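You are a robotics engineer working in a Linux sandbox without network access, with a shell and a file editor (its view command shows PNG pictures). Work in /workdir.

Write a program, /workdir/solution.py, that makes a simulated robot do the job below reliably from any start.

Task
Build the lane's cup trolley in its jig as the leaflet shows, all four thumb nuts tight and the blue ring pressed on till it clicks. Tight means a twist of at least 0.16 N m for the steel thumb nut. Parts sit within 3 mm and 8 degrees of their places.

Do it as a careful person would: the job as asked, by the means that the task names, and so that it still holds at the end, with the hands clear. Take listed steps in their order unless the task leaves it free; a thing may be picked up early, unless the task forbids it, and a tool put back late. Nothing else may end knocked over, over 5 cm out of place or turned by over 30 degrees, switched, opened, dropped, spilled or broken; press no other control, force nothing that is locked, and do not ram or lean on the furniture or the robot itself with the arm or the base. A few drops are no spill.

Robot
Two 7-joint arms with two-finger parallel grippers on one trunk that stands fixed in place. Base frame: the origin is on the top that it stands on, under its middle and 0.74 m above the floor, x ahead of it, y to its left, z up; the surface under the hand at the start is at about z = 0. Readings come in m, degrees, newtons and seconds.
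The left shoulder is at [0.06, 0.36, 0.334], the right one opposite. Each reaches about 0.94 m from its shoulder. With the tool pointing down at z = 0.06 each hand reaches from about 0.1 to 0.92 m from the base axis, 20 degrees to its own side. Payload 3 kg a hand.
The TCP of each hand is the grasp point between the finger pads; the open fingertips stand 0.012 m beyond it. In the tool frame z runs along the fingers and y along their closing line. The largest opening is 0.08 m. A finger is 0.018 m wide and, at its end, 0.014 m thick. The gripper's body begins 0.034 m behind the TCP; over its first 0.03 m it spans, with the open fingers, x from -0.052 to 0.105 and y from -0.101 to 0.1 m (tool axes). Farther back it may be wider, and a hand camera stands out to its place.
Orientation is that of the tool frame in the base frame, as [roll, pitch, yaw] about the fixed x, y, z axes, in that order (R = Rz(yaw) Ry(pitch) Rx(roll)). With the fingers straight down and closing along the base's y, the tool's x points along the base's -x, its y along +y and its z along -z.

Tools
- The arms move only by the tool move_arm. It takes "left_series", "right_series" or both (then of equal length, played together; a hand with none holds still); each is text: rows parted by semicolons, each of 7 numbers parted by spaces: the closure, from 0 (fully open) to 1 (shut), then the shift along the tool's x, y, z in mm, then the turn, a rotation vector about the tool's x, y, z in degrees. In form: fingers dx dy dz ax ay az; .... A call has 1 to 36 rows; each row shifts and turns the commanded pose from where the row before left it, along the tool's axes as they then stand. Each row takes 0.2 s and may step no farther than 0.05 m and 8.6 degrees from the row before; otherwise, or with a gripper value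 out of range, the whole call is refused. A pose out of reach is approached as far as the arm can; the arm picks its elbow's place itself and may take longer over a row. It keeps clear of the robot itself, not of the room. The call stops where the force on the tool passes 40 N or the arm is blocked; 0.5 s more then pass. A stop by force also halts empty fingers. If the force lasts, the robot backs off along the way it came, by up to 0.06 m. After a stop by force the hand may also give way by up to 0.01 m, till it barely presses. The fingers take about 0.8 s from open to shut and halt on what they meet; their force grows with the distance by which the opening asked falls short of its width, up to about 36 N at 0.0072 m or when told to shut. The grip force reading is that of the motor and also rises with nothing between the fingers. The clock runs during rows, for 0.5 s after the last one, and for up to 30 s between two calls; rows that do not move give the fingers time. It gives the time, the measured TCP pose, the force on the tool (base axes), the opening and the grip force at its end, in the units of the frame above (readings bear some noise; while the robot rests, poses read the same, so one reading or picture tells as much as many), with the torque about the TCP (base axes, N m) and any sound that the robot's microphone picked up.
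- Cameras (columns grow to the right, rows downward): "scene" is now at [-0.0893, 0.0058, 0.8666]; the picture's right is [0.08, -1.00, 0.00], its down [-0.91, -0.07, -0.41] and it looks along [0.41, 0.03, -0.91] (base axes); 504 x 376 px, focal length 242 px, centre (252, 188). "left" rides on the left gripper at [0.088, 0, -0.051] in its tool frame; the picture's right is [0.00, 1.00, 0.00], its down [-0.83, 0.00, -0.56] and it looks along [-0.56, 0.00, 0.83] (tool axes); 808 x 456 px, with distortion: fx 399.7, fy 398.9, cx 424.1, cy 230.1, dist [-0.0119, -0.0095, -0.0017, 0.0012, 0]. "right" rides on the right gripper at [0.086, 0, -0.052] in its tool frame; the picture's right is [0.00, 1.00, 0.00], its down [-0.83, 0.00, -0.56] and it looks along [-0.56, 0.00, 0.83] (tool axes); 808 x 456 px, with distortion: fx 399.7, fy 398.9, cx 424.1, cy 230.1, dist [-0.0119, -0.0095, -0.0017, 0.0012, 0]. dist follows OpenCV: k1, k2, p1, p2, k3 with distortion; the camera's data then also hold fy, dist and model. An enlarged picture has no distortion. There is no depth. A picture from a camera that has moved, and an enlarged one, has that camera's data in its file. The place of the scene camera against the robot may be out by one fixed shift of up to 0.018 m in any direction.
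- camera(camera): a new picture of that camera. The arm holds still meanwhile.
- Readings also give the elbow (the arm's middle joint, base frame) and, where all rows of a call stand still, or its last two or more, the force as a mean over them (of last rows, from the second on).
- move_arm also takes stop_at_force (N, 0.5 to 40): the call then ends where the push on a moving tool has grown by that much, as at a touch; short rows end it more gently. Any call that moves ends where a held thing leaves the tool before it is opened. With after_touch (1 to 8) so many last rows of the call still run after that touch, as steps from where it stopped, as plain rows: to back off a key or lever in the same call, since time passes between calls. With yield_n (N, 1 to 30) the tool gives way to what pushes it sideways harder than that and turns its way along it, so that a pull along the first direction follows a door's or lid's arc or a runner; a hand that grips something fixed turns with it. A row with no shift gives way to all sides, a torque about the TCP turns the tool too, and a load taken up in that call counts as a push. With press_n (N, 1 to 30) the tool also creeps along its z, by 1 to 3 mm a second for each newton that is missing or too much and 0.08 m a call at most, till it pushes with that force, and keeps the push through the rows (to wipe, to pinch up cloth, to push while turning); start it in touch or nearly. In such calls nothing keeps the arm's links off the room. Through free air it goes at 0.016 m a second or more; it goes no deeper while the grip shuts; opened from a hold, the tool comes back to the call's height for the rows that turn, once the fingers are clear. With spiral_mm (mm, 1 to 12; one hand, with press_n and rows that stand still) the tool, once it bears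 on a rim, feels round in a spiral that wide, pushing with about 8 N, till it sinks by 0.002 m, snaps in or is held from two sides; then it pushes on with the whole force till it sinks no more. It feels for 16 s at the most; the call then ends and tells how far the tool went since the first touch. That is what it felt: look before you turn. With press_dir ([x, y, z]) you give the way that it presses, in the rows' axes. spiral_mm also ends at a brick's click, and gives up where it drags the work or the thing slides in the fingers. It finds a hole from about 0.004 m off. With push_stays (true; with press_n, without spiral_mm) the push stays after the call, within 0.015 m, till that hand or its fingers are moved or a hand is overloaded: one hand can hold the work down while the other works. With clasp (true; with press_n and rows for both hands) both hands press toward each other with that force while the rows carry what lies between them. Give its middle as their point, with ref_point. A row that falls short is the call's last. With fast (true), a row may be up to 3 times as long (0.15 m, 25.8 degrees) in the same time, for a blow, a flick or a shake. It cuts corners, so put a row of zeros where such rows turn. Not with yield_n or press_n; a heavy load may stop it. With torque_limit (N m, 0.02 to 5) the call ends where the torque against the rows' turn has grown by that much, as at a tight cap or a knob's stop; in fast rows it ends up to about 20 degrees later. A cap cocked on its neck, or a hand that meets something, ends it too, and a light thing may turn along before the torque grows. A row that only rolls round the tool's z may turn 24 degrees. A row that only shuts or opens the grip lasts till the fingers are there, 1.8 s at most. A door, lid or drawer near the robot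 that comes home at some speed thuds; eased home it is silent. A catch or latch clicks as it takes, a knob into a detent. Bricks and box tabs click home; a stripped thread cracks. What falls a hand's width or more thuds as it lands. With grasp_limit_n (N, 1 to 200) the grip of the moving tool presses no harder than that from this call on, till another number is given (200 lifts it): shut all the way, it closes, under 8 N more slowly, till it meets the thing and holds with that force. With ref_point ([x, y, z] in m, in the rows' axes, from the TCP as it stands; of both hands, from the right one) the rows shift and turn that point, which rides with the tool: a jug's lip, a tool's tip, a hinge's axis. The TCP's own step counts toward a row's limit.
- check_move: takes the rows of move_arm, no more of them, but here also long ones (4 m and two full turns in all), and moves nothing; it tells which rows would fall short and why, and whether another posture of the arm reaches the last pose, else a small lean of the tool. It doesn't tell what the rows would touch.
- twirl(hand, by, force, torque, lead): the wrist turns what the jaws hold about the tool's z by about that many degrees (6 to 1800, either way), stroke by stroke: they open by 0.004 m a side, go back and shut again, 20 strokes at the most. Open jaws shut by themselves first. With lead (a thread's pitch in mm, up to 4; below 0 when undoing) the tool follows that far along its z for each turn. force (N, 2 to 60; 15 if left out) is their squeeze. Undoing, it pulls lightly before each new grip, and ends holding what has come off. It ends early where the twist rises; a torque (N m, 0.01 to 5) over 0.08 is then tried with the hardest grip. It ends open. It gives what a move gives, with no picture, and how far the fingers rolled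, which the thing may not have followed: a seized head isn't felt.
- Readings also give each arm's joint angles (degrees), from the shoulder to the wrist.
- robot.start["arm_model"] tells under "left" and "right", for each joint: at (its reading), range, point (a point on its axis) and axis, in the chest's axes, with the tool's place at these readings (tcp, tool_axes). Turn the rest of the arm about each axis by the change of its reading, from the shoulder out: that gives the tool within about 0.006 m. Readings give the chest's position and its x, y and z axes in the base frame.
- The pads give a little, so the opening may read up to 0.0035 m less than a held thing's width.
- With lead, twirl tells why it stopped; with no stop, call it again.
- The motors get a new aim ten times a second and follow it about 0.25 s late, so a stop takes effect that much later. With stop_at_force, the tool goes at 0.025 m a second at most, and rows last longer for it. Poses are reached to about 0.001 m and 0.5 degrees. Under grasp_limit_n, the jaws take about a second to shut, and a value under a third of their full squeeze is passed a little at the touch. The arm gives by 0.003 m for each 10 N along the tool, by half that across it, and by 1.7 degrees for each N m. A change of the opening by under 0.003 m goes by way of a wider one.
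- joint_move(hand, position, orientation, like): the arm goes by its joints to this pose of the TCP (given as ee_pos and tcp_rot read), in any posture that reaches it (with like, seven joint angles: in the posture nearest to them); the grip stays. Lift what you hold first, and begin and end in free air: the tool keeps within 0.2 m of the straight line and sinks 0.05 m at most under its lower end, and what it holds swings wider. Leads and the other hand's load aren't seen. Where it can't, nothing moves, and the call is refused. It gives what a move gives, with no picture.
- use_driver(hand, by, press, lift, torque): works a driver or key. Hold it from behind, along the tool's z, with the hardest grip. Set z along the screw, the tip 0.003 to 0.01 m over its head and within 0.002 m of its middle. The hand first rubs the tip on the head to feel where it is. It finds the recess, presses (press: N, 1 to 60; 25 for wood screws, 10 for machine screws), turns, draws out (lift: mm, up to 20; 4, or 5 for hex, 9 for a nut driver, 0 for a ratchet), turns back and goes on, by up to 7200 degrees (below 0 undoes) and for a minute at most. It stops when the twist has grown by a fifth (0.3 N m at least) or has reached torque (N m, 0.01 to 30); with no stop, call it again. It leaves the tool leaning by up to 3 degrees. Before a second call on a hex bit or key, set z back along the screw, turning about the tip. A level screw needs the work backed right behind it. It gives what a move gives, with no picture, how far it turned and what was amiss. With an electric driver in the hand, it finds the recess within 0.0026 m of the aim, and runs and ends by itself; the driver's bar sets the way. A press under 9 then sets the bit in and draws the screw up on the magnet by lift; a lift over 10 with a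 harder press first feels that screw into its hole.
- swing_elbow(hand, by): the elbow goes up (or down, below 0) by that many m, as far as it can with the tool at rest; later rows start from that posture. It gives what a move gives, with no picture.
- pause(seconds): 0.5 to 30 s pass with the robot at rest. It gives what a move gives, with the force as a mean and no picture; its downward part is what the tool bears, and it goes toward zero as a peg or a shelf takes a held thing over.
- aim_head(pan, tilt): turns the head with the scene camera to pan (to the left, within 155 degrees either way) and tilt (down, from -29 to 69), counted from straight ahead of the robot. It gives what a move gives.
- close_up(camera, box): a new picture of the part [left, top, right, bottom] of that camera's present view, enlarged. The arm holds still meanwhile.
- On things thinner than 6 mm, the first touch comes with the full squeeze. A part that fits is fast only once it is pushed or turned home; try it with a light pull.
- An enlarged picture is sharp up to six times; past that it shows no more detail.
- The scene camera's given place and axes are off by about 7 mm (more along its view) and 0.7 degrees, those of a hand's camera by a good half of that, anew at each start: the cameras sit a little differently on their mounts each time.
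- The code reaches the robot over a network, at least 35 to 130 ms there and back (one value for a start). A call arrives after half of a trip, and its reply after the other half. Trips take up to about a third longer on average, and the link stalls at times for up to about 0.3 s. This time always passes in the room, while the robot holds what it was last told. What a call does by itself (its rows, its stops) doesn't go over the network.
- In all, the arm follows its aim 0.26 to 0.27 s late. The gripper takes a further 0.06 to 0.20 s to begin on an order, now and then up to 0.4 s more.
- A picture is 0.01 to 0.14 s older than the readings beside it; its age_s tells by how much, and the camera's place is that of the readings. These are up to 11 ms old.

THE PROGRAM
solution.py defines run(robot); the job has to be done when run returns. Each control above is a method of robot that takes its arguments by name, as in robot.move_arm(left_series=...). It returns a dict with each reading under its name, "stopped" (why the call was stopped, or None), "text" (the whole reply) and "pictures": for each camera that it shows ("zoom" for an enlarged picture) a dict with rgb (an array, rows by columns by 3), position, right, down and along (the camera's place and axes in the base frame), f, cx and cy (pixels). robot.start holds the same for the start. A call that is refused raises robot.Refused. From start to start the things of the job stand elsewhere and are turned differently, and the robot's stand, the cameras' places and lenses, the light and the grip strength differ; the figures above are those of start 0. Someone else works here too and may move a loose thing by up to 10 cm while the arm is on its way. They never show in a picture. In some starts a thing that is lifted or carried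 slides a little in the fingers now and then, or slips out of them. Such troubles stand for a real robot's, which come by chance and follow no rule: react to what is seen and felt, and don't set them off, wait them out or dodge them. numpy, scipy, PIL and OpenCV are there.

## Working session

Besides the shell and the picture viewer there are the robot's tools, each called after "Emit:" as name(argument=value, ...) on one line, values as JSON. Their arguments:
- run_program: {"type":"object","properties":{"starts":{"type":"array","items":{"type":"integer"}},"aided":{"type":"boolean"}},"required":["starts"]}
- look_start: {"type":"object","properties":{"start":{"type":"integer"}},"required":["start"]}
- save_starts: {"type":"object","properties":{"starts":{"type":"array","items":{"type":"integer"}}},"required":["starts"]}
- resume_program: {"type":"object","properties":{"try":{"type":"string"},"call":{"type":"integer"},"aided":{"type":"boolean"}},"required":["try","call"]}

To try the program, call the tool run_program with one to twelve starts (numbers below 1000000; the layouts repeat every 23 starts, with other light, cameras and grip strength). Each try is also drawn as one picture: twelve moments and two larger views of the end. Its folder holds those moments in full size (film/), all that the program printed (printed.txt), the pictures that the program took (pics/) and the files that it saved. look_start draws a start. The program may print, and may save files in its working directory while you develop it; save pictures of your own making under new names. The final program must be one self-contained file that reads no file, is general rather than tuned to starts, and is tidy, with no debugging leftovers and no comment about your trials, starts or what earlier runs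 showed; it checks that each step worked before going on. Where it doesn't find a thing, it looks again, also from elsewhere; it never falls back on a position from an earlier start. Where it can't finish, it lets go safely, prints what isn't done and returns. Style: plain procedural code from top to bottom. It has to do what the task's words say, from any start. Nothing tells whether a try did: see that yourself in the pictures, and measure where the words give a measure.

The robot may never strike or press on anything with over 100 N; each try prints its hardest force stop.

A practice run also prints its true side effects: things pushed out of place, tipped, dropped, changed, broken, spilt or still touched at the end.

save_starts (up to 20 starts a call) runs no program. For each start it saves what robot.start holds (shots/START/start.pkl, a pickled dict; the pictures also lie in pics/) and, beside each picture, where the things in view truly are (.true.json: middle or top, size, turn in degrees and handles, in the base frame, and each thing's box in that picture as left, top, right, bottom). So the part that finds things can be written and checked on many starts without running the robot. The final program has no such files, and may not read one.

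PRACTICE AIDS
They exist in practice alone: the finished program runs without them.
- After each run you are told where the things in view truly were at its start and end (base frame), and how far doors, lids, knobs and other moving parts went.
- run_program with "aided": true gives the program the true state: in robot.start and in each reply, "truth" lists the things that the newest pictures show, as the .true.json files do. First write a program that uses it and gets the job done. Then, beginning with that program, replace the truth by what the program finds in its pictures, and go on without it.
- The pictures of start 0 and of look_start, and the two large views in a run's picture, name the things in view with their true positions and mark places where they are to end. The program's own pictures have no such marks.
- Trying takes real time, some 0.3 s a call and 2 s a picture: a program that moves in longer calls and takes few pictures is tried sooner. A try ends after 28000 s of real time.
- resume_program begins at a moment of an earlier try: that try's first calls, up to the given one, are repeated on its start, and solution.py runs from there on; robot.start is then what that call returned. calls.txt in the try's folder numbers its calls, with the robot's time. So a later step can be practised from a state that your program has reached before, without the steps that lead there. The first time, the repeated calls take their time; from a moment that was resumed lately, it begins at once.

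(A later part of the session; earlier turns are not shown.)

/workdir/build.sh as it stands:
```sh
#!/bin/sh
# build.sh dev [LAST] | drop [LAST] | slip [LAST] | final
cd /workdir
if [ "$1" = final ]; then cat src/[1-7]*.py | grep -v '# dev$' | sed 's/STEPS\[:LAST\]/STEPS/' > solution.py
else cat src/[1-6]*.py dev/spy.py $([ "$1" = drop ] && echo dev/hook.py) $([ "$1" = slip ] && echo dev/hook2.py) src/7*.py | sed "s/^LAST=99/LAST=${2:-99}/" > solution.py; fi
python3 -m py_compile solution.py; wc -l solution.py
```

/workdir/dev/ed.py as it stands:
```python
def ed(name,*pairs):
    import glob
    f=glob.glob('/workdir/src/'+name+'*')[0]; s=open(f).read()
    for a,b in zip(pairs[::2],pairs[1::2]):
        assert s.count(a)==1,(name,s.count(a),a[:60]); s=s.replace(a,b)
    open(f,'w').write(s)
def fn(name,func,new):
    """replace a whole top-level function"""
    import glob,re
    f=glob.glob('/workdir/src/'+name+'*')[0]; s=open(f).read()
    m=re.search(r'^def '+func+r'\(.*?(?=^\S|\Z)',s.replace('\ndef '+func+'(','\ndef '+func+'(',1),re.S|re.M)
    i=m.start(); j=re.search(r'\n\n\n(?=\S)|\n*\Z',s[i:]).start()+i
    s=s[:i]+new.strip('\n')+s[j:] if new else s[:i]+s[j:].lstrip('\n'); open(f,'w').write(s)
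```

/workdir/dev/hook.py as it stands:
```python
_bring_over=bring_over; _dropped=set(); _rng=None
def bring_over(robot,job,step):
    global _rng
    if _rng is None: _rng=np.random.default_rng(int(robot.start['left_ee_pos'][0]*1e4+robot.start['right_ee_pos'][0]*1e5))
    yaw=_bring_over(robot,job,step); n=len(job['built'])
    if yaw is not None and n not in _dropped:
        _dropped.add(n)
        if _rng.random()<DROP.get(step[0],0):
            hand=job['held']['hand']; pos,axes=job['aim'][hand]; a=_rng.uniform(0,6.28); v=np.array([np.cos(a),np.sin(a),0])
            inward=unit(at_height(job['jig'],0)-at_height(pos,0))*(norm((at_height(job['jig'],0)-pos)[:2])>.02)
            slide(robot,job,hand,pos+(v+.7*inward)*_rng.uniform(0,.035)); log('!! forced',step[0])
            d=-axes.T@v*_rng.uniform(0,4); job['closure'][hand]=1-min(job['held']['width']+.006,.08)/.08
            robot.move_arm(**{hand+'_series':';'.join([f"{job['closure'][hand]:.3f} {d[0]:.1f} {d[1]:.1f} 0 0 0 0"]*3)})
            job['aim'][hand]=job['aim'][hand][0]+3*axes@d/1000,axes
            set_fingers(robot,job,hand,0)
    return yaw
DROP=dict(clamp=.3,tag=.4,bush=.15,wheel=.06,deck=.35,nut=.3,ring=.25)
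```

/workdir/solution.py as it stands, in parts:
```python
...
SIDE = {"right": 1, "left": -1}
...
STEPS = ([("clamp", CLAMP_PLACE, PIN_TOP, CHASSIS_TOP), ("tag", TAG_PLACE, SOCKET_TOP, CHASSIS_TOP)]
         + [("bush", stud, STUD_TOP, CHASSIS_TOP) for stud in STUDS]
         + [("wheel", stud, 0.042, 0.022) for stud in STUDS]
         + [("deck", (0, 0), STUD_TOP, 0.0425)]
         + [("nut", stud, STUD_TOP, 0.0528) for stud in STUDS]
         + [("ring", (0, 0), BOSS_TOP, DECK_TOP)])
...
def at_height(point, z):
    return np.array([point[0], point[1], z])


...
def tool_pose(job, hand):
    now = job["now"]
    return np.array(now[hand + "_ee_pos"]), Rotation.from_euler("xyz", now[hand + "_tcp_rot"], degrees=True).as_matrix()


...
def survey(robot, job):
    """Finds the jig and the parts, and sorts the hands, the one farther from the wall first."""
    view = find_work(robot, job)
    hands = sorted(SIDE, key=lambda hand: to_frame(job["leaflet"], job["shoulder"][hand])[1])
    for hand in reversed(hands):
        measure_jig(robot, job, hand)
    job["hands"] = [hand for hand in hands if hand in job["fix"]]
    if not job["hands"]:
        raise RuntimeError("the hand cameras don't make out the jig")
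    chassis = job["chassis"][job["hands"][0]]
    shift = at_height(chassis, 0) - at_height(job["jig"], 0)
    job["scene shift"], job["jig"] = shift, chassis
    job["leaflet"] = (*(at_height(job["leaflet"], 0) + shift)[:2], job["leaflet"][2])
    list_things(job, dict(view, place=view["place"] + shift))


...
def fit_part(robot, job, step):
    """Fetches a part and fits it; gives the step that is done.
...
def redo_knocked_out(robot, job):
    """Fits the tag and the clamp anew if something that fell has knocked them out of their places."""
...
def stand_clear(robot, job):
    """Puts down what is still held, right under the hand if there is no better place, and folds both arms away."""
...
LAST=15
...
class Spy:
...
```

Emit:
run_program(starts=[62,63,69,73], aided=true)

```text
start 62: the program ran to its end; ended at 986 s after 562 calls; force stops 0; side effects: none; picture: runs/037_start62/film.png
truly, at the start (base frame, m): brass bush middle [0.669, 0.319, 0.013], turned -49.0 degrees; guide wheel middle [0.272, 0.205, 0.007], turned -123.0 degrees; brass bush middle [0.557, 0.332, 0.013], turned -26.0 degrees; guide wheel middle [0.332, 0.394, 0.007], turned 54.0 degrees; guide wheel middle [0.549, 0.442, 0.007], turned 169.0 degrees; brass bush middle [0.31, 0.254, 0.013], turned -31.0 degrees; guide wheel middle [0.488, 0.236, 0.007], turned 51.0 degrees; belt clamp middle [0.556, 0.156, 0.008], turned 11.0 degrees; sensor tag middle [0.451, 0.329, 0.01], turned -53.0 degrees; trolley deck middle [0.458, 0.058, 0.012], turned -122.0 degrees; steel thumb nut middle [0.253, 0.029, 0.007], turned -25.0 degrees; steel thumb nut middle [0.064, -0.081, 0.007], turned -177.0 degrees; steel thumb nut middle [0.292, -0.199, 0.007], turned -21.0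 degrees; steel thumb nut middle [0.248, -0.22, 0.007], turned 143.0 degrees; cup ring middle [0.14, 0.053, 0.011], turned -180.0 degrees; leaflet middle [0.572, -0.077, 0.133], turned -135.0 degrees
truly, at the end (base frame, m): brass bush middle [0.348, 0.067, 0.029], turned -97.0 degrees; guide wheel middle [0.427, 0.148, 0.029], turned -107.0 degrees; brass bush middle [0.427, 0.147, 0.029], turned -56.0 degrees; guide wheel middle [0.308, 0.108, 0.029], turned -35.0 degrees; guide wheel middle [0.387, 0.188, 0.029], turned 140.0 degrees; brass bush middle [0.387, 0.187, 0.029], turned -39.0 degrees; guide wheel middle [0.349, 0.067, 0.029], turned 52.0 degrees; belt clamp middle [0.374, 0.121, 0.024], turned 45.0 degrees; sensor tag middle [0.35, 0.145, 0.026], turned -37.0 degrees; trolley deck middle [0.367, 0.128, 0.049], turned -135.0 degrees; steel thumb nut middle [0.428, 0.147, 0.054], turned -18.0 degrees; steel thumb nut middle [0.349, 0.067, 0.054], turned 70.0 degrees; steel thumb nut middle [0.308, 0.108, 0.054], turned 1.0 degrees; steel thumb nut middle [0.386, 0.188, 0.054], turned 166.0 degrees; cup ring middle [0.14, 0.053, 0.011], turned -180.0 degrees
The trolley is built.

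start 63: the program ran to its end; ended at 1237 s after 661 calls; force stops 0; side effects: none; picture: runs/037_start63/film.png
truly, at the start (base frame, m): brass bush middle [0.507, 0.258, 0.013], turned 171.0 degrees; guide wheel middle [0.542, 0.362, 0.007], turned 119.0 degrees; brass bush middle [0.668, 0.254, 0.013], turned -89.0 degrees; guide wheel middle [0.642, 0.324, 0.007], turned -23.0 degrees; brass bush middle [0.448, 0.283, 0.013], turned 9.0 degrees; guide wheel middle [0.539, 0.156, 0.007], turned -76.0 degrees; brass bush middle [0.425, 0.349, 0.013], turned -39.0 degrees; guide wheel middle [0.308, 0.242, 0.007], turned 3.0 degrees; belt clamp middle [0.592, 0.252, 0.008], turned -177.0 degrees; trolley deck middle [0.318, -0.027, 0.014], turned -43.0 degrees; steel thumb nut middle [0.498, 0.053, 0.007], turned 159.0 degrees; cup ring middle [0.103, -0.137, 0.011], turned 144.0 degrees; leaflet middle [0.577, -0.079, 0.133], turned -134.0 degrees; trolley chassis middle [0.368, 0.127, 0.034], turned -135.0 degrees
truly, at the end (base frame, m): brass bush middle [0.387, 0.187, 0.029], turned 156.0 degrees; guide wheel middle [0.348, 0.067, 0.029], turned 29.0 degrees; brass bush middle [0.307, 0.108, 0.029], turned -125.0 degrees; guide wheel middle [0.427, 0.147, 0.029], turned -20.0 degrees; brass bush middle [0.348, 0.067, 0.029], turned -36.0 degrees; guide wheel middle [0.387, 0.187, 0.029], turned -91.0 degrees; brass bush middle [0.427, 0.146, 0.029], turned -55.0 degrees; guide wheel middle [0.307, 0.108, 0.029], turned 4.0 degrees; belt clamp middle [0.374, 0.12, 0.024], turned -136.0 degrees; trolley deck middle [0.367, 0.127, 0.049], turned 45.0 degrees; steel thumb nut middle [0.307, 0.108, 0.054], turned -144.0 degrees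; steel thumb nut middle [0.427, 0.146, 0.054], turned -51.0 degrees; steel thumb nut middle [0.387, 0.187, 0.054], turned 45.0 degrees; steel thumb nut middle [0.348, 0.067, 0.054], turned -46.0 degrees; cup ring middle [0.103, -0.137, 0.011], turned 144.0 degrees
The trolley is built.

start 69: the program ran to its end; ended at 1028 s after 565 calls; force stops 0; side effects: none; picture: runs/037_start69/film.png
truly, at the start (base frame, m): brass bush middle [0.585, 0.338, 0.013], turned -147.0 degrees; guide wheel middle [0.514, 0.218, 0.007], turned 15.0 degrees; guide wheel middle [0.286, 0.39, 0.007], turned -33.0 degrees; brass bush middle [0.595, 0.255, 0.013], turned -30.0 degrees; guide wheel middle [0.389, 0.324, 0.007], turned -100.0 degrees; guide wheel middle [0.555, 0.398, 0.007], turned -110.0 degrees; belt clamp middle [0.489, 0.301, 0.008], turned 120.0 degrees; sensor tag middle [0.509, 0.127, 0.01], turned -87.0 degrees; trolley deck middle [0.303, -0.076, 0.018], turned -115.0 degrees; cup ring middle [0.198, 0.277, 0.011], turned 103.0 degrees; leaflet middle [0.572, -0.077, 0.133], turned -135.0 degrees; trolley chassis middle [0.368, 0.127, 0.034], turned -135.0 degrees
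truly, at the end (base frame, m): brass bush middle [0.348, 0.067, 0.029], turned 153.0 degrees; guide wheel middle [0.307, 0.109, 0.029], turned -31.0 degrees; guide wheel middle [0.428, 0.146, 0.029], turned -78.0 degrees; brass bush middle [0.429, 0.146, 0.029], turned -55.0 degrees; guide wheel middle [0.348, 0.067, 0.029], turned -147.0 degrees; brass bush middle [0.307, 0.109, 0.029], turned 37.0 degrees; guide wheel middle [0.388, 0.187, 0.029], turned -139.0 degrees; belt clamp middle [0.374, 0.12, 0.024], turned 45.0 degrees; sensor tag middle [0.351, 0.144, 0.026], turned -103.0 degrees; trolley deck middle [0.368, 0.127, 0.049], turned -135.0 degrees; steel thumb nut middle [0.387, 0.187, 0.054], turned -83.0 degrees; steel thumb nut middle [0.348, 0.067, 0.054], turned 25.0 degrees; steel thumb nut middle [0.307, 0.109, 0.054], turned 42.0 degrees; steel thumb nut middle [0.428, 0.146, 0.054], turned -85.0 degrees; cup ring middle [0.198, 0.277, 0.011], turned 103.0 degrees
The trolley is built.

start 73: the program ran to its end; ended at 1091 s after 589 calls; force stops 0; side effects: none; picture: runs/037_start73/film.png
truly, at the start (base frame, m): guide wheel middle [0.519, 0.255, 0.007], turned 96.0 degrees; brass bush middle [0.458, 0.073, 0.013], turned 61.0 degrees; guide wheel middle [0.275, 0.397, 0.007], turned -4.0 degrees; brass bush middle [0.491, 0.046, 0.013], turned -148.0 degrees; guide wheel middle [0.578, 0.463, 0.007], turned -37.0 degrees; brass bush middle [0.425, 0.018, 0.013], turned -45.0 degrees; guide wheel middle [0.523, 0.111, 0.007], turned 85.0 degrees; belt clamp middle [0.56, 0.204, 0.008], turned -85.0 degrees; sensor tag middle [0.658, 0.251, 0.01], turned -89.0 degrees; trolley deck middle [0.178, 0.23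, 0.008], turned -79.0 degrees; steel thumb nut middle [0.493, 0.162, 0.007], turned 148.0 degrees; cup ring middle [0.15, 0.042, 0.011], turned 176.0 degrees; leaflet middle [0.572, -0.077, 0.133], turned -135.0 degrees
truly, at the end (base frame, m): brass bush middle [0.308, 0.108, 0.029], turned 60.0 degrees; guide wheel middle [0.348, 0.067, 0.029], turned 21.0 degrees; brass bush middle [0.427, 0.146, 0.029], turned 52.0 degrees; guide wheel middle [0.308, 0.108, 0.029], turned -32.0 degrees; brass bush middle [0.348, 0.067, 0.029], turned -174.0 degrees; guide wheel middle [0.387, 0.187, 0.029], turned -81.0 degrees; brass bush middle [0.387, 0.187, 0.029], turned -45.0 degrees; guide wheel middle [0.427, 0.146, 0.029], turned 127.0 degrees; belt clamp middle [0.374, 0.12, 0.024], turned -135.0 degrees; sensor tag middle [0.35, 0.144, 0.026], turned -59.0 degrees; trolley deck middle [0.367, 0.127, 0.049], turned -135.0 degrees; steel thumb nut middle [0.387, 0.187, 0.054], turned -14.0 degrees; steel thumb nut middle [0.307, 0.108, 0.054], turned 49.0 degrees; steel thumb nut middle [0.428, 0.146, 0.054], turned -5.0 degrees; steel thumb nut middle [0.348, 0.067, 0.054], turned 86.0 degrees; cup ring middle [0.15, 0.042, 0.011], turned 176.0 degrees
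The trolley is built.
```

```bash
cd /workdir; for d in runs/037_start*; do echo $d; grep -h '^YAW\|^TW' $d/log.txt | sed -E 's/^YAW //; s/ -?[0-9]+ [0-9.]+$//' | grep -v '^TW' | tr '\n' ';' | sed 's/;seat/\nseat/g; s/lim //g; s/True/T/g; s/False/F/g; s/\.0\]/]/g'; echo; done; grep -h '^TW' runs/037_start*/log.txt | cut -c1-330 | sed -E 's/[0-9]+(\.[0-9]+)?/N/g' | sort | uniq -c; grep -h '^TW' runs/037_start62/log.txt | cut -c1-400; grep -c crack runs/037_start*/log.txt
```

```text
runs/037_start62
seat [13];0.1 T [13];0.13 T [9];0.16 T [5];0.2 T [2];0.24 T [-2];0.28 T [-5];0.34 T [-9];hard90 [-14];hard90 [-15];twirl [-19]
seat [102];hard [76];proof T [76];hard90 [73];hard90 [71];twirl [70]
seat [-163];0.1 T [-163];0.13 T [-166];0.16 T [-170];0.2 T [-173];0.24 T [-177];0.28 T [180];0.34 T [176];hard90 [172];hard90 [170];twirl [165]
seat [26];hard [8];proof T [7];hard90 [6];hard90 [5];twirl [1];
runs/037_start63
seat [-13];0.1 T [-24];0.13 T [-24];0.16 T [-26];0.2 T [-30];0.24 T [-33];0.28 T [-37];0.34 T [-41];hard90 [-50];hard90 [-51];twirl [-51]
seat [-4];hard [-45];proof T [-44];hard90 [-46];hard90 [-47];twirl [-47]
seat [89];0.1 T [77];0.13 T [72];0.16 T [68];0.2 T [64];0.24 T [60];0.28 T [57];0.34 T [51];hard90 [46];hard90 [44];twirl [45]
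seat [-103];hard [-141];proof T [-141];hard90 [-143];hard90 [-144];twirl [-144];
runs/037_start69
seat [-54];0.1 T [-57];0.13 T [-61];0.16 T [-65];0.2 T [-69];0.24 T [-75];0.28 T [-77];0.34 T [-80];hard90 [-84];hard90 [-85];twirl [-85]
seat [53];hard [27];proof T [27];hard90 [26];hard90 [25];twirl [25]
seat [-55];0.1 T [-56];0.13 T [-59];0.16 T [-64];0.2 T [-67];0.24 T [-70];0.28 T [-75];0.34 T [-81];hard90 [-82];hard90 [-83];twirl [-83]
seat [63];hard [45];proof T [45];hard90 [44];hard90 [43];twirl [42];
runs/037_start73
seat [42];0.1 T [18];0.13 T [14];0.16 T [12];0.2 T [8];0.24 T [3];0.28 T [0];0.34 F [-4];hard90 [-4];hard90 [-5];twirl [-5]
seat [105];hard [88];proof T [88];hard90 [87];hard90 [86];twirl [86]
seat [17];0.1 T [10];0.13 T [6];0.16 T [1];0.2 T [-2];0.24 T [-5];0.28 T [-9];0.34 F [-12];hard90 [-13];hard90 [-14];twirl [-14]
seat [69];hard [51];proof T [51];hard90 [50];hard90 [49];twirl [49];
     13 TW ['fingers rolled: N', 'strokes: N', 'stopped: the twist at the wrist rose to the torque asked for']
      3 TW ['fingers rolled: N', 'strokes: N']
TW ['fingers rolled: 1.0', 'strokes: 2', 'stopped: the twist at the wrist rose to the torque asked for']
TW ['fingers rolled: 2.0', 'strokes: 2', 'stopped: the twist at the wrist rose to the torque asked for']
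TW ['fingers rolled: 1.0', 'strokes: 2', 'stopped: the twist at the wrist rose to the torque asked for']
TW ['fingers rolled: 1.0', 'strokes: 2', 'stopped: the twist at the wrist rose to the torque asked for']
runs/037_start62/log.txt:0
runs/037_start63/log.txt:0
runs/037_start69/log.txt:0
runs/037_start73/log.txt:0
```

```bash
cd /workdir; cat > /tmp/e.py <<'EOF'
exec(open('dev/ed.py').read())
fn('70','run','''
def new_job(start):
    """What is known before the first look. Until the leaflet is found, it counts as far away."""
    job = {"now": start, "limits": np.array(start["arm_model"]["right"]["range"]),
           "shoulder": {hand: np.add(start["chest position"], start["arm_model"][hand]["point"][0]) for hand in SIDE},
           "closure": dict.fromkeys(SIDE, 0.0), "held": None,
           "leaflet": (9.0, 0.0, -90.0), "scene shift": np.zeros(3), "fix": {}, "chassis": {},
           "things": [], "misses": [], "upset": set(), "built": []}
    job["aim"] = {hand: tool_pose(job, hand) for hand in SIDE}
    return job


def run(robot):
    robot = Spy(robot)  # dev
    job = new_job(robot.start)
    robot.job = job  # dev
    try:
        survey(robot, job)
        for step in STEPS[:LAST]:
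            if step[0] == "deck" and job["upset"]:
                redo_knocked_out(robot, job)
            while step not in job["built"]:
                job["built"].append(fit_part(robot, job, step))
        print("The trolley is built.")
    except Exception as trouble:
        print("Stopped:", trouble)
        print("Not done:", ", ".join(step[0] for step in STEPS if step not in job["built"]))
    stand_clear(robot, job)
''')
ed('50','''    job["scene shift"], job["jig"] = shift, chassis
''','''    job["scene shift"], job["jig"], job["last seen"] = shift, chassis, at_height(chassis, 0)
''')
EOF
python3 /tmp/e.py; grep -n 'def new_job' dev/*.py; ./build.sh final; grep -n 'log(\|dev\|LAST\|truth\|open(\|Spy\|pickle' solution.py | grep -v 'np.log('; awk 'length>120' solution.py | wc -l; grep -n '#' solution.py | cut -c1-150; tail -32 solution.py; python3 - <<'EOF'
import re
s=open('/workdir/solution.py').read()
print('triple blanks',len(re.findall(r'\n\n\n\n',s)), repr(s[-30:]))
EOF
```

```text
dev/aided1.py:22:def new_job(robot):
dev/x_head.py:1:def new_job(robot):
1718 solution.py
0
13:# The arms.
20:# The hand's leans for a grip, toward its camera (below 0) and away from it; the range in which the fingertips
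21:# reach the bench; and the tilt from which a part that is let go still rocks upright.
24:# Balls that cover a right arm: link, x, y, z, radius.
44:# The leaflet's stand and the wall behind it, from the foot of the leaflet.
47:# The parts: width where they are gripped, radius and height, and the TCP's height over their foot.
59:# The round parts: their cylinders from the foot up (radius, from, to), the bore's radius at the foot and
60:# at the top, and the tilts at which they can come to rest.
69:# The bench's colour, and each coloured part's range of hues and least saturation.
80:# The leaflet's steps: part, its place in the jig, and its foot's height at the first touch and when let down.
88:# The nuts: the yaw, from the way that the arm points, at which a stroke begins; its length; the torque to reach.
96:# ---------------------------------------------------------------- geometry
143:# ---------------------------------------------------------------- postures
321:# ---------------------------------------------------------------- moving
448:# ---------------------------------------------------------------- room for the fingers
515:# ---------------------------------------------------------------- pictures
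627:# ---------------------------------------------------------------- the jig and the leaflet
754:# ---------------------------------------------------------------- the loose parts
1074:# ---------------------------------------------------------------- looking
1229:# ---------------------------------------------------------------- taking and putting down
1477:# ---------------------------------------------------------------- building
            if tool_pose(job, hand)[0][2] < HOVER - 0.01:
                let_go(robot, job, hand, job["now"][hand + "_grip_width"])
            park(robot, job, hand)
        except (RuntimeError, robot.Refused) as trouble:
            print("Not clear:", trouble)


def new_job(start):
    """What is known before the first look. Until the leaflet is found, it counts as far away."""
    job = {"now": start, "limits": np.array(start["arm_model"]["right"]["range"]),
           "shoulder": {hand: np.add(start["chest position"], start["arm_model"][hand]["point"][0]) for hand in SIDE},
           "closure": dict.fromkeys(SIDE, 0.0), "held": None,
           "leaflet": (9.0, 0.0, -90.0), "scene shift": np.zeros(3), "fix": {}, "chassis": {},
           "things": [], "misses": [], "upset": set(), "built": []}
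    job["aim"] = {hand: tool_pose(job, hand) for hand in SIDE}
    return job


def run(robot):
    job = new_job(robot.start)
    try:
        survey(robot, job)
        for step in STEPS:
            if step[0] == "deck" and job["upset"]:
                redo_knocked_out(robot, job)
            while step not in job["built"]:
                job["built"].append(fit_part(robot, job, step))
        print("The trolley is built.")
    except Exception as trouble:
        print("Stopped:", trouble)
        print("Not done:", ", ".join(step[0] for step in STEPS if step not in job["built"]))
    stand_clear(robot, job)
triple blanks 1 ')\n    stand_clear(robot, job)\n'
```

```bash
cd /workdir; python3 - <<'EOF'
f='/workdir/src/40_see.py'; s=open(f).read(); open(f,'w').write(s.rstrip('\n')+'\n\n\n')
EOF
./build.sh final; python3 -c "
import re; s=open('/workdir/solution.py').read(); print(len(re.findall(r'\n\n\n\n',s)), len(re.findall(r'[^\n]\n(?:\n)?def ',s)))"; grep -h 'in place \(tag\|clamp\)' runs/036_start6[147]/log.txt runs/036_start70/log.txt | awk '{printf "%s %s; ",$3,$4}'; echo; for k in clamp tag bush wheel ring; do echo -n "$k "; grep -h "in place $k" runs/03[3-7]_start*/log.txt | awk '{print $4}' | sort -n | head -4 | tr '\n' ' '; echo; done; rm -rf dev/src_038; cp -r src dev/src_038; cp solution.py dev/final_038.py; md5sum solution.py
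```

```text
1717 solution.py
0 10
clamp 0.7908; tag 0.8112; clamp 0.793; tag 0.8258; clamp 0.752; tag 0.7831; clamp 0.8063; tag 0.7224; clamp 0.7519; tag 0.7915; clamp 0.7693; tag 0.7859; clamp 0.7863; tag 0.8216; clamp 0.8071; tag 0.7479; 
clamp 0.6809 0.6862 0.7075 0.7084 
tag 0.7178 0.7201 0.7204 0.7224 
bush 0.7258 0.7337 0.7467 0.7499 
wheel 0.4949 0.5178 0.5227 0.5227 
ring 0.3691 0.3941 0.3944 0.4 
64d2f6d60c1d1106bb1630226e7e98b9  solution.py
```

Emit:
run_program(starts=[74,75,76,77,78,79,80,81,82,83,84,85])

```text
start 74: the program ran to its end; ended at 1125 s after 648 calls; force stops 0; side effects: none; picture: runs/038_start74/film.png
truly, at the start (base frame, m): guide wheel middle [0.157, 0.216, 0.007], turned 171.0 degrees; guide wheel middle [0.267, 0.179, 0.007], turned -158.0 degrees; guide wheel middle [0.2, 0.034, 0.007], turned 91.0 degrees; brass bush middle [0.462, -0.263, 0.013], turned 75.0 degrees; guide wheel middle [0.3, -0.176, 0.007], turned -8.0 degrees; belt clamp middle [0.246, -0.217, 0.008], turned 135.0 degrees; trolley deck middle [0.584, -0.26, 0.018], turned 135.0 degrees; steel thumb nut middle [0.476, -0.047, 0.007], turned -80.0 degrees; steel thumb nut middle [0.515, -0.119, 0.007], turned -45.0 degrees; steel thumb nut middle [0.326, -0.268, 0.007], turned -176.0 degrees; steel thumb nut middle [0.515, -0.292, 0.007], turned 94.0 degrees; cup ring middle [0.451, -0.437, 0.011], turned -79.0 degrees; leaflet middle [0.606, 0.038, 0.133], turned -43.0 degrees; trolley chassis middle [0.368, -0.127, 0.034], turned -45.0 degrees
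truly, at the end (base frame, m): guide wheel middle [0.428, -0.145, 0.029], turned 150.0 degrees; guide wheel middle [0.307, -0.107, 0.029], turned 122.0 degrees; guide wheel middle [0.348, -0.067, 0.029], turned 107.0 degrees; guide wheel middle [0.386, -0.187, 0.029], turned 16.0 degrees; trolley deck middle [0.368, -0.127, 0.049], turned 135.0 degrees; steel thumb nut middle [0.308, -0.108, 0.054], turned 66.0 degrees; steel thumb nut middle [0.428, -0.146, 0.054], turned -25.0 degrees; steel thumb nut middle [0.387, -0.187, 0.054], turned -92.0 degrees; steel thumb nut middle [0.349, -0.066, 0.054], turned -64.0 degrees; cup ring middle [0.368, -0.127, 0.058], turned -19.0 degrees
The trolley is built.

start 75: the program ran to its end; ended at 973 s after 555 calls; force stops 0; side effects: none; picture: runs/038_start75/film.png
truly, at the start (base frame, m): brass bush middle [0.632, 0.47, 0.013], turned 137.0 degrees; guide wheel middle [0.406, 0.334, 0.007], turned 120.0 degrees; brass bush middle [0.586, 0.266, 0.013], turned 97.0 degrees; guide wheel middle [0.687, 0.21, 0.007], turned -10.0 degrees; belt clamp middle [0.516, 0.077, 0.008], turned 21.0 degrees; trolley deck middle [0.317, -0.091, 0.018], turned 57.0 degrees; cup ring middle [0.175, 0.016, 0.011], turned 131.0 degrees; leaflet middle [0.565, -0.086, 0.133], turned -134.0 degrees; trolley chassis middle [0.368, 0.127, 0.034], turned -135.0 degrees
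truly, at the end (base frame, m): guide wheel middle [0.385, 0.188, 0.029], turned -123.0 degrees; brass bush middle [0.386, 0.188, 0.029], turned 92.0 degrees; guide wheel middle [0.426, 0.147, 0.029], turned 30.0 degrees; brass bush middle [0.347, 0.067, 0.029], turned 68.0 degrees; guide wheel middle [0.347, 0.067, 0.029], turned -119.0 degrees; guide wheel middle [0.306, 0.108, 0.029], turned -41.0 degrees; belt clamp middle [0.374, 0.12, 0.024], turned 45.0 degrees; trolley deck middle [0.367, 0.128, 0.049], turned 45.0 degrees; steel thumb nut middle [0.307, 0.108, 0.054], turned -79.0 degrees; steel thumb nut middle [0.427, 0.146, 0.054], turned -81.0 degrees; steel thumb nut middle [0.386, 0.187, 0.054], turned 58.0 degrees; steel thumb nut middle [0.348, 0.067, 0.054], turned 118.0 degrees; cup ring middle [0.367, 0.128, 0.058], turned 177.0 degrees
The trolley is built.

start 76: the program ran to its end; ended at 1002 s after 588 calls; force stops 0; side effects: none; picture: runs/038_start76/film.png
truly, at the start (base frame, m): guide wheel middle [0.504, 0.149, 0.007], turned -120.0 degrees; brass bush middle [0.422, 0.366, 0.013], turned -40.0 degrees; guide wheel middle [0.345, 0.304, 0.007], turned -165.0 degrees; guide wheel middle [0.561, 0.209, 0.007], turned -180.0 degrees; brass bush middle [0.486, 0.368, 0.013], turned -49.0 degrees; guide wheel middle [0.629, 0.296, 0.007], turned -13.0 degrees; belt clamp middle [0.439, 0.284, 0.008], turned -102.0 degrees; sensor tag middle [0.525, 0.066, 0.01], turned -159.0 degrees; trolley deck middle [0.251, -0.028, 0.016], turned -156.0 degrees; steel thumb nut middle [0.451, 0.052, 0.007], turned -114.0 degrees; cup ring middle [0.108, -0.079, 0.011], turned -135.0 degrees; leaflet middle [0.572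, -0.077, 0.133], turned -135.0 degrees; trolley chassis middle [0.368, 0.127, 0.034], turned -135.0 degrees
truly, at the end (base frame, m): guide wheel middle [0.348, 0.067, 0.029], turned 180.0 degrees; brass bush middle [0.386, 0.187, 0.029], turned -70.0 degrees; guide wheel middle [0.427, 0.146, 0.029], turned 135.0 degrees; guide wheel middle [0.387, 0.187, 0.029], turned -179.0 degrees; brass bush middle [0.307, 0.107, 0.029], turned -108.0 degrees; guide wheel middle [0.307, 0.108, 0.029], turned -64.0 degrees; belt clamp middle [0.374, 0.12, 0.024], turned -135.0 degrees; sensor tag middle [0.35, 0.144, 0.026], turned -169.0 degrees; trolley deck middle [0.367, 0.126, 0.049], turned -135.0 degrees; steel thumb nut middle [0.348, 0.067, 0.054], turned 142.0 degrees; steel thumb nut middle [0.428, 0.146, 0.054], turned 110.0 degrees; steel thumb nut middle [0.386, 0.187, 0.054], turned -54.0 degrees; steel thumb nut middle [0.307, 0.108, 0.054], turned -19.0 degrees; cup ring middle [0.367, 0.126, 0.058], turned -59.0 degrees
The trolley is built.

start 77: the program ran to its end; ended at 1006 s after 549 calls; force stops 0; side effects: none; picture: runs/038_start77/film.png
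truly, at the start (base frame, m): guide wheel middle [0.45, 0.264, 0.007], turned 48.0 degrees; guide wheel middle [0.569, 0.286, 0.007], turned -138.0 degrees; brass bush middle [0.5, 0.25, 0.013], turned 130.0 degrees; guide wheel middle [0.5, 0.085, 0.007], turned 83.0 degrees; brass bush middle [0.53, 0.213, 0.013], turned -160.0 degrees; guide wheel middle [0.329, 0.275, 0.007], turned 13.0 degrees; belt clamp middle [0.585, 0.399, 0.008], turned 47.0 degrees; sensor tag middle [0.647, 0.203, 0.01], turned -40.0 degrees; trolley deck middle [0.185, -0.072, 0.014], turned -15.0 degrees; steel thumb nut middle [0.247, 0.173, 0.007], turned 84.0 degrees; steel thumb nut middle [0.128, 0.179, 0.007], turned 80.0 degrees; steel thumb nut middle [0.049, 0.164, 0.007], turned -73.0 degrees; cup ring middle [0.186, 0.123, 0.011], turned 71.0 degrees; leaflet middle [0.598, -0.038, 0.133], turned -136.0 degrees; trolley chassis middle [0.368, 0.127, 0.034], turned -135.0 degrees
truly, at the end (base frame, m): guide wheel middle [0.348, 0.068, 0.029], turned 32.0 degrees; guide wheel middle [0.308, 0.109, 0.029], turned -168.0 degrees; brass bush middle [0.348, 0.068, 0.029], turned 99.0 degrees; guide wheel middle [0.428, 0.146, 0.029], turned 112.0 degrees; brass bush middle [0.428, 0.146, 0.029], turned -159.0 degrees; belt clamp middle [0.375, 0.12, 0.024], turned 45.0 degrees; sensor tag middle [0.351, 0.144, 0.026], turned -57.0 degrees; trolley deck middle [0.368, 0.127, 0.049], turned 45.0 degrees; steel thumb nut middle [0.428, 0.146, 0.054], turned 106.0 degrees; steel thumb nut middle [0.348, 0.067, 0.054], turned -3.0 degrees; steel thumb nut middle [0.387, 0.187, 0.054], turned 53.0 degrees; steel thumb nut middle [0.307, 0.109, 0.054], turned 167.0 degrees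; cup ring middle [0.368, 0.127, 0.058], turned 10.0 degrees
The trolley is built.

start 78: the program ran to its end; ended at 905 s after 511 calls; force stops 0; side effects: none; picture: runs/038_start78/film.png
truly, at the start (base frame, m): brass bush middle [0.602, 0.252, 0.013], turned -25.0 degrees; guide wheel middle [0.522, 0.08, 0.007], turned -29.0 degrees; guide wheel middle [0.567, 0.203, 0.007], turned -62.0 degrees; brass bush middle [0.465, 0.252, 0.013], turned -88.0 degrees; guide wheel middle [0.664, 0.403, 0.007], turned -158.0 degrees; brass bush middle [0.554, 0.336, 0.013], turned -62.0 degrees; guide wheel middle [0.552, 0.405, 0.007], turned -2.0 degrees; belt clamp middle [0.319, 0.387, 0.008], turned -118.0 degrees; sensor tag middle [0.414, 0.27, 0.01], turned -165.0 degrees; trolley deck middle [0.256, -0.074, 0.018], turned -134.0 degrees; steel thumb nut middle [0.493, 0.037, 0.007], turned -30.0 degrees; steel thumb nut middle [0.407, 0.016, 0.007], turned -138.0 degrees; steel thumb nut middle [0.148, -0.054, 0.007], turned 152.0 degrees; cup ring middle [0.161, 0.152, 0.011], turned -48.0 degrees; leaflet middle [0.58, -0.073, 0.133], turned -137.0 degrees; trolley chassis middle [0.368, 0.127, 0.034], turned -135.0 degrees
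truly, at the end (base frame, m): brass bush middle [0.307, 0.109, 0.029], turned -71.0 degrees; guide wheel middle [0.307, 0.109, 0.029], turned -57.0 degrees; guide wheel middle [0.428, 0.147, 0.029], turned -31.0 degrees; brass bush middle [0.428, 0.146, 0.029], turned -127.0 degrees; guide wheel middle [0.388, 0.188, 0.029], turned 172.0 degrees; brass bush middle [0.387, 0.188, 0.029], turned -98.0 degrees; guide wheel middle [0.349, 0.067, 0.029], turned -47.0 degrees; sensor tag middle [0.351, 0.145, 0.026], turned 161.0 degrees; trolley deck middle [0.368, 0.127, 0.049], turned -135.0 degrees; steel thumb nut middle [0.308, 0.109, 0.054], turned 23.0 degrees; steel thumb nut middle [0.387, 0.188, 0.054], turned 85.0 degrees; steel thumb nut middle [0.428, 0.146, 0.054], turned 173.0 degrees; steel thumb nut middle [0.348, 0.068, 0.054], turned -17.0 degrees; cup ring middle [0.368, 0.127, 0.058], turned -64.0 degrees
The trolley is built.

start 79: the program ran to its end; ended at 949 s after 560 calls; force stops 0; side effects: none; picture: runs/038_start79/film.png
truly, at the start (base frame, m): brass bush middle [0.386, 0.357, 0.013], turned 92.0 degrees; guide wheel middle [0.318, 0.342, 0.007], turned 63.0 degrees; brass bush middle [0.481, 0.375, 0.013], turned 94.0 degrees; guide wheel middle [0.601, 0.344, 0.007], turned -10.0 degrees; brass bush middle [0.528, 0.139, 0.013], turned 139.0 degrees; guide wheel middle [0.353, 0.271, 0.007], turned 179.0 degrees; guide wheel middle [0.523, 0.223, 0.007], turned 176.0 degrees; belt clamp middle [0.483, 0.318, 0.008], turned -48.0 degrees; sensor tag middle [0.495, 0.113, 0.01], turned 15.0 degrees; trolley deck middle [0.23, -0.107, 0.016], turned 45.0 degrees; steel thumb nut middle [0.303,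 0.237, 0.007], turned -68.0 degrees; steel thumb nut middle [0.211, 0.027, 0.007], turned 169.0 degrees; steel thumb nut middle [0.041, 0.102, 0.007], turned -136.0 degrees; steel thumb nut middle [0.255, 0.296, 0.007], turned -64.0 degrees; cup ring middle [0.183, 0.182, 0.011], turned 26.0 degrees; leaflet middle [0.572, -0.077, 0.133], turned -135.0 degrees
truly, at the end (base frame, m): brass bush middle [0.387, 0.187, 0.029], turned 83.0 degrees; guide wheel middle [0.307, 0.109, 0.029], turned 79.0 degrees; brass bush middle [0.307, 0.109, 0.029], turned 33.0 degrees; guide wheel middle [0.427, 0.147, 0.029], turned -56.0 degrees; brass bush middle [0.427, 0.146, 0.029], turned 125.0 degrees; guide wheel middle [0.348, 0.067, 0.029], turned 84.0 degrees; belt clamp middle [0.374, 0.12, 0.024], turned -135.0 degrees; sensor tag middle [0.351, 0.144, 0.026], turned -2.0 degrees; trolley deck middle [0.368, 0.127, 0.049], turned 45.0 degrees; steel thumb nut middle [0.348, 0.067, 0.054], turned -98.0 degrees; steel thumb nut middle [0.428, 0.146, 0.054], turned -31.0 degrees; steel thumb nut middle [0.387, 0.187, 0.054], turned -107.0 degrees; steel thumb nut middle [0.307, 0.108, 0.054], turned -57.0 degrees; cup ring middle [0.368, 0.127, 0.058], turned -18.0 degrees
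The trolley is built.

start 80: the program ran to its end; ended at 854 s after 495 calls; force stops 0; side effects: none; picture: runs/038_start80/film.png
truly, at the start (base frame, m): guide wheel middle [0.396, 0.015, 0.007], turned 114.0 degrees; brass bush middle [0.484, 0.104, 0.013], turned -97.0 degrees; guide wheel middle [0.383, 0.467, 0.007], turned 162.0 degrees; brass bush middle [0.477, 0.276, 0.013], turned -76.0 degrees; guide wheel middle [0.651, 0.238, 0.007], turned -92.0 degrees; brass bush middle [0.501, 0.216, 0.013], turned 152.0 degrees; guide wheel middle [0.238, 0.242, 0.007], turned 112.0 degrees; belt clamp middle [0.59, 0.181, 0.008], turned 118.0 degrees; sensor tag middle [0.442, 0.093, 0.01], turned 52.0 degrees; trolley deck middle [0.27, -0.007, 0.016], turned -49.0 degrees; steel thumb nut middle [0.37, -0.099, 0.007], turned 105.0 degrees; steel thumb nut middle [0.152, 0.118, 0.007], turned -128.0 degrees; steel thumb nut middle [0.4, -0.052, 0.007], turned -53.0 degrees; steel thumb nut middle [0.245, 0.152, 0.007], turned -26.0 degrees; cup ring middle [0.143, -0.054, 0.011], turned -166.0 degrees; leaflet middle [0.565, -0.088, 0.133], turned -135.0 degrees
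truly, at the end (base frame, m): guide wheel middle [0.348, 0.068, 0.029], turned 68.0 degrees; brass bush middle [0.348, 0.067, 0.029], turned -112.0 degrees; guide wheel middle [0.387, 0.188, 0.029], turned 147.0 degrees; brass bush middle [0.307, 0.109, 0.029], turned -106.0 degrees; guide wheel middle [0.428, 0.147, 0.029], turned -121.0 degrees; brass bush middle [0.387, 0.188, 0.029], turned 137.0 degrees; guide wheel middle [0.307, 0.109, 0.029], turned 112.0 degrees; belt clamp middle [0.374, 0.121, 0.024], turned 45.0 degrees; sensor tag middle [0.351, 0.145, 0.026], turned 53.0 degrees; trolley deck middle [0.367, 0.128, 0.049], turned 45.0 degrees; steel thumb nut middle [0.427, 0.146, 0.054], turned 171.0 degrees; steel thumb nut middle [0.307, 0.108, 0.054], turned -74.0 degrees; steel thumb nut middle [0.348, 0.067, 0.054], turned 4.0 degrees; steel thumb nut middle [0.387, 0.187, 0.054], turned 18.0 degrees; cup ring middle [0.367, 0.128, 0.058], turned -106.0 degrees
The trolley is built.

start 81: the program ran to its end; ended at 930 s after 521 calls; force stops 0; side effects: none; picture: runs/038_start81/film.png
truly, at the start (base frame, m): brass bush middle [0.552, 0.448, 0.013], turned 12.0 degrees; guide wheel middle [0.46, 0.053, 0.007], turned 15.0 degrees; guide wheel middle [0.629, 0.214, 0.007], turned -4.0 degrees; guide wheel middle [0.516, 0.185, 0.007], turned -27.0 degrees; brass bush middle [0.563, 0.326, 0.013], turned -12.0 degrees; guide wheel middle [0.677, 0.252, 0.007], turned 46.0 degrees; belt clamp middle [0.533, 0.256, 0.008], turned 129.0 degrees; sensor tag middle [0.602, 0.352, 0.01], turned -48.0 degrees; trolley deck middle [0.279, -0.112, 0.018], turned -126.0 degrees; steel thumb nut middle [0.176, 0.056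, 0.007], turned 34.0 degrees; steel thumb nut middle [0.515, 0.09, 0.007], turned -83.0 degrees; cup ring middle [0.225, 0.014, 0.011], turned -124.0 degrees; leaflet middle [0.569, -0.071, 0.133], turned -133.0 degrees; trolley chassis middle [0.368, 0.127, 0.034], turned -135.0 degrees
truly, at the end (base frame, m): brass bush middle [0.428, 0.146, 0.029], turned -35.0 degrees; guide wheel middle [0.428, 0.146, 0.029], turned 29.0 degrees; guide wheel middle [0.386, 0.188, 0.029], turned -20.0 degrees; guide wheel middle [0.348, 0.067, 0.029], turned -72.0 degrees; brass bush middle [0.348, 0.067, 0.029], turned -59.0 degrees; guide wheel middle [0.307, 0.108, 0.029], turned 15.0 degrees; belt clamp middle [0.374, 0.12, 0.024], turned 45.0 degrees; sensor tag middle [0.35, 0.144, 0.026], turned -128.0 degrees; trolley deck middle [0.367, 0.127, 0.049], turned -135.0 degrees; steel thumb nut middle [0.308, 0.109, 0.054], turned -58.0 degrees; steel thumb nut middle [0.428, 0.146, 0.054], turned 75.0 degrees; steel thumb nut middle [0.387, 0.187, 0.054], turned -8.0 degrees; steel thumb nut middle [0.348, 0.067, 0.054], turned -24.0 degrees; cup ring middle [0.367, 0.127, 0.058], turned -109.0 degrees
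The trolley is built.

start 82: the program ran to its end; ended at 1000 s after 564 calls; force stops 0; side effects: none; picture: runs/038_start82/film.png
truly, at the start (base frame, m): guide wheel middle [0.36, 0.282, 0.007], turned 141.0 degrees; brass bush middle [0.503, 0.21, 0.013], turned -45.0 degrees; guide wheel middle [0.395, 0.333, 0.007], turned -40.0 degrees; brass bush middle [0.49, 0.272, 0.013], turned 164.0 degrees; guide wheel middle [0.695, 0.16, 0.007], turned -169.0 degrees; brass bush middle [0.666, 0.291, 0.013], turned 153.0 degrees; guide wheel middle [0.58, 0.355, 0.007], turned 53.0 degrees; belt clamp middle [0.585, 0.281, 0.008], turned -44.0 degrees; trolley deck middle [0.487, 0.053, 0.008], turned 50.0 degrees; cup ring middle [0.199, 0.054, 0.011], turned 136.0 degrees; leaflet middle [0.568, -0.091, 0.133], turned -135.0 degrees; trolley chassis middle [0.368, 0.127, 0.034], turned -135.0 degrees
truly, at the end (base frame, m): guide wheel middle [0.428, 0.146, 0.029], turned 95.0 degrees; brass bush middle [0.348, 0.067, 0.029], turned -56.0 degrees; guide wheel middle [0.347, 0.067, 0.029], turned -100.0 degrees; brass bush middle [0.428, 0.146, 0.029], turned 149.0 degrees; guide wheel middle [0.307, 0.109, 0.029], turned 175.0 degrees; brass bush middle [0.387, 0.187, 0.029], turned 139.0 degrees; guide wheel middle [0.387, 0.187, 0.029], turned 38.0 degrees; belt clamp middle [0.374, 0.12, 0.024], turned -135.0 degrees; trolley deck middle [0.368, 0.126, 0.049], turned 45.0 degrees; steel thumb nut middle [0.386, 0.187, 0.054], turned 79.0 degrees; steel thumb nut middle [0.348, 0.067, 0.054], turned 122.0 degrees; steel thumb nut middle [0.427, 0.146, 0.054], turned -92.0 degrees; steel thumb nut middle [0.307, 0.108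, 0.054], turned -83.0 degrees; cup ring middle [0.368, 0.126, 0.058], turned -179.0 degrees
The trolley is built.

start 83: the program ran to its end; ended at 979 s after 547 calls; force stops 0; side effects: none; picture: runs/038_start83/film.png
truly, at the start (base frame, m): brass bush middle [0.305, 0.256, 0.013], turned 13.0 degrees; guide wheel middle [0.181, 0.179, 0.007], turned -2.0 degrees; guide wheel middle [0.503, 0.216, 0.007], turned -139.0 degrees; brass bush middle [0.3, 0.398, 0.013], turned 149.0 degrees; guide wheel middle [0.267, 0.215, 0.007], turned -84.0 degrees; brass bush middle [0.578, 0.319, 0.013], turned -158.0 degrees; guide wheel middle [0.52, 0.105, 0.007], turned 129.0 degrees; belt clamp middle [0.663, 0.402, 0.008], turned -56.0 degrees; sensor tag middle [0.549, 0.283, 0.01], turned 91.0 degrees; trolley deck middle [0.288, -0.085, 0.018], turned 34.0 degrees; steel thumb nut middle [0.23, 0.001, 0.007], turned -153.0 degrees; steel thumb nut middle [0.176, 0.276, 0.007], turned -149.0 degrees; steel thumb nut middle [0.179, -0.075, 0.007], turned 41.0 degrees; steel thumb nut middle [0.154, 0.046, 0.007], turned -49.0 degrees; cup ring middle [0.067, -0.112, 0.011], turned 171.0 degrees; leaflet middle [0.572, -0.077, 0.133], turned -135.0 degrees
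truly, at the end (base frame, m): brass bush middle [0.348, 0.067, 0.029], turned 24.0 degrees; guide wheel middle [0.307, 0.108, 0.029], turned -105.0 degrees; guide wheel middle [0.349, 0.067, 0.029], turned -169.0 degrees; brass bush middle [0.386, 0.188, 0.029], turned 127.0 degrees; brass bush middle [0.428, 0.147, 0.029], turned 173.0 degrees; guide wheel middle [0.428, 0.147, 0.029], turned 116.0 degrees; belt clamp middle [0.374, 0.12, 0.024], turned -135.0 degrees; sensor tag middle [0.351, 0.144, 0.026], turned 73.0 degrees; trolley deck middle [0.368, 0.128, 0.049], turned 45.0 degrees; steel thumb nut middle [0.428, 0.147, 0.054], turned -43.0 degrees; steel thumb nut middle [0.308, 0.108, 0.054], turned -141.0 degrees; steel thumb nut middle [0.387, 0.188, 0.054], turned 61.0 degrees; steel thumb nut middle [0.349, 0.067, 0.054], turned 93.0 degrees; cup ring middle [0.368, 0.128, 0.058], turned -84.0 degrees
The trolley is built.

start 84: the program ran to its end; ended at 949 s after 517 calls; force stops 0; side effects: none; picture: runs/038_start84/film.png
truly, at the start (base frame, m): guide wheel middle [0.601, 0.262, 0.007], turned -89.0 degrees; brass bush middle [0.523, 0.306, 0.013], turned 5.0 degrees; guide wheel middle [0.487, 0.051, 0.007], turned 41.0 degrees; guide wheel middle [0.568, 0.152, 0.007], turned 45.0 degrees; brass bush middle [0.507, 0.147, 0.013], turned -56.0 degrees; guide wheel middle [0.341, 0.314, 0.007], turned 113.0 degrees; belt clamp middle [0.392, 0.428, 0.008], turned 56.0 degrees; sensor tag middle [0.656, 0.236, 0.01], turned -124.0 degrees; trolley deck middle [0.223, 0.228, 0.008], turned -48.0 degrees; steel thumb nut middle [0.45, -0.011, 0.007], turned 77.0 degrees; steel thumb nut middle [0.419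, 0.049, 0.007], turned 29.0 degrees; steel thumb nut middle [0.383, 0.001, 0.007], turned 77.0 degrees; cup ring middle [0.314, -0.12, 0.011], turned 34.0 degrees; leaflet middle [0.572, -0.077, 0.133], turned -135.0 degrees; trolley chassis middle [0.368, 0.127, 0.034], turned -135.0 degrees
truly, at the end (base frame, m): guide wheel middle [0.349, 0.067, 0.029], turned -118.0 degrees; brass bush middle [0.428, 0.146, 0.029], turned -25.0 degrees; guide wheel middle [0.307, 0.109, 0.029], turned 25.0 degrees; guide wheel middle [0.388, 0.187, 0.029], turned 45.0 degrees; brass bush middle [0.349, 0.067, 0.029], turned -88.0 degrees; guide wheel middle [0.428, 0.146, 0.029], turned 68.0 degrees; sensor tag middle [0.351, 0.144, 0.026], turned -94.0 degrees; trolley deck middle [0.368, 0.127, 0.049], turned -135.0 degrees; steel thumb nut middle [0.308, 0.108, 0.054], turned 84.0 degrees; steel thumb nut middle [0.387, 0.187, 0.054], turned 149.0 degrees; steel thumb nut middle [0.428, 0.146, 0.054], turned -98.0 degrees; steel thumb nut middle [0.349, 0.067, 0.054], turned -18.0 degrees; cup ring middle [0.368, 0.127, 0.058], turned 82.0 degrees
The trolley is built.

start 85: the program ran to its end; ended at 836 s after 485 calls; force stops 0; side effects: none; picture: runs/038_start85/film.png
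truly, at the start (base frame, m): brass bush middle [0.669, 0.319, 0.013], turned -49.0 degrees; guide wheel middle [0.272, 0.205, 0.007], turned -123.0 degrees; brass bush middle [0.557, 0.332, 0.013], turned -26.0 degrees; guide wheel middle [0.332, 0.394, 0.007], turned 54.0 degrees; guide wheel middle [0.549, 0.442, 0.007], turned 169.0 degrees; guide wheel middle [0.488, 0.236, 0.007], turned 51.0 degrees; belt clamp middle [0.556, 0.156, 0.008], turned 11.0 degrees; sensor tag middle [0.451, 0.329, 0.01], turned -53.0 degrees; trolley deck middle [0.458, 0.058, 0.012], turned -122.0 degrees; steel thumb nut middle [0.064, -0.081, 0.007], turned -177.0 degrees; cup ring middle [0.14, 0.053, 0.011], turned -180.0 degrees; leaflet middle [0.572, -0.077, 0.133], turned -135.0 degrees; trolley chassis middle [0.368, 0.127, 0.034], turned -135.0 degrees
truly, at the end (base frame, m): brass bush middle [0.348, 0.067, 0.029], turned -86.0 degrees; guide wheel middle [0.427, 0.146, 0.029], turned 179.0 degrees; brass bush middle [0.427, 0.146, 0.029], turned -40.0 degrees; guide wheel middle [0.386, 0.187, 0.029], turned -21.0 degrees; guide wheel middle [0.306, 0.108, 0.029], turned 109.0 degrees; guide wheel middle [0.348, 0.067, 0.029], turned 47.0 degrees; belt clamp middle [0.374, 0.12, 0.024], turned 45.0 degrees; sensor tag middle [0.35, 0.144, 0.026], turned -38.0 degrees; trolley deck middle [0.367, 0.127, 0.049], turned -135.0 degrees; steel thumb nut middle [0.427, 0.146, 0.054], turned -11.0 degrees; steel thumb nut middle [0.307, 0.108, 0.054], turned 77.0 degrees; steel thumb nut middle [0.348, 0.067, 0.054], turned 11.0 degrees; steel thumb nut middle [0.386, 0.187, 0.054], turned -173.0 degrees; cup ring middle [0.367, 0.127, 0.058], turned -180.0 degrees
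The trolley is built.
```

```bash
cd /workdir; md5sum solution.py; ls runs/038_start77 runs/038_start77/film; ls runs/038_start77/pics | wc -l; ls runs/038_start77/pics | sed -n '1,4p'; wc -l runs/038_start77/calls.txt; sed -n '50,60p' runs/038_start77/calls.txt | cut -c1-260; grep -c 'snap' runs/038_start*/calls.txt | tr '\n' ' '
```

```text
64d2f6d60c1d1106bb1630226e7e98b9  solution.py
runs/038_start77:
calls.txt
film
film.png
pics
printed.txt
solution.py

runs/038_start77/film:
00_0s.png
01_36s.png
02_78s.png
03_102s.png
04_150s.png
05_231s.png
06_323s.png
07_452s.png
08_629s.png
09_736s.png
10_863s.png
11_1006s.png
104
000_left.json
000_left.png
000_right.json
000_right.png
537 runs/038_start77/calls.txt
50 73.1 s joint_move
51 73.2 s check_move
52 74.4 s move_arm
53 75.5 s move_arm
54 77.3 s move_arm
55 78.4 s move_arm
56 80.0 s move_arm
57 81.1 s pause
58 81.3 s close_up
59 85.3 s joint_move
60 85.4 s check_move
runs/038_start74/calls.txt:0 runs/038_start75/calls.txt:0 runs/038_start76/calls.txt:0 runs/038_start77/calls.txt:0 runs/038_start78/calls.txt:0 runs/038_start79/calls.txt:0 runs/038_start80/calls.txt:0 runs/038_start81/calls.txt:0 runs/038_start82/calls.txt:0 runs/038_start83/calls.txt:0 runs/038_start84/calls.txt:0 runs/038_start85/calls.txt:0 
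```

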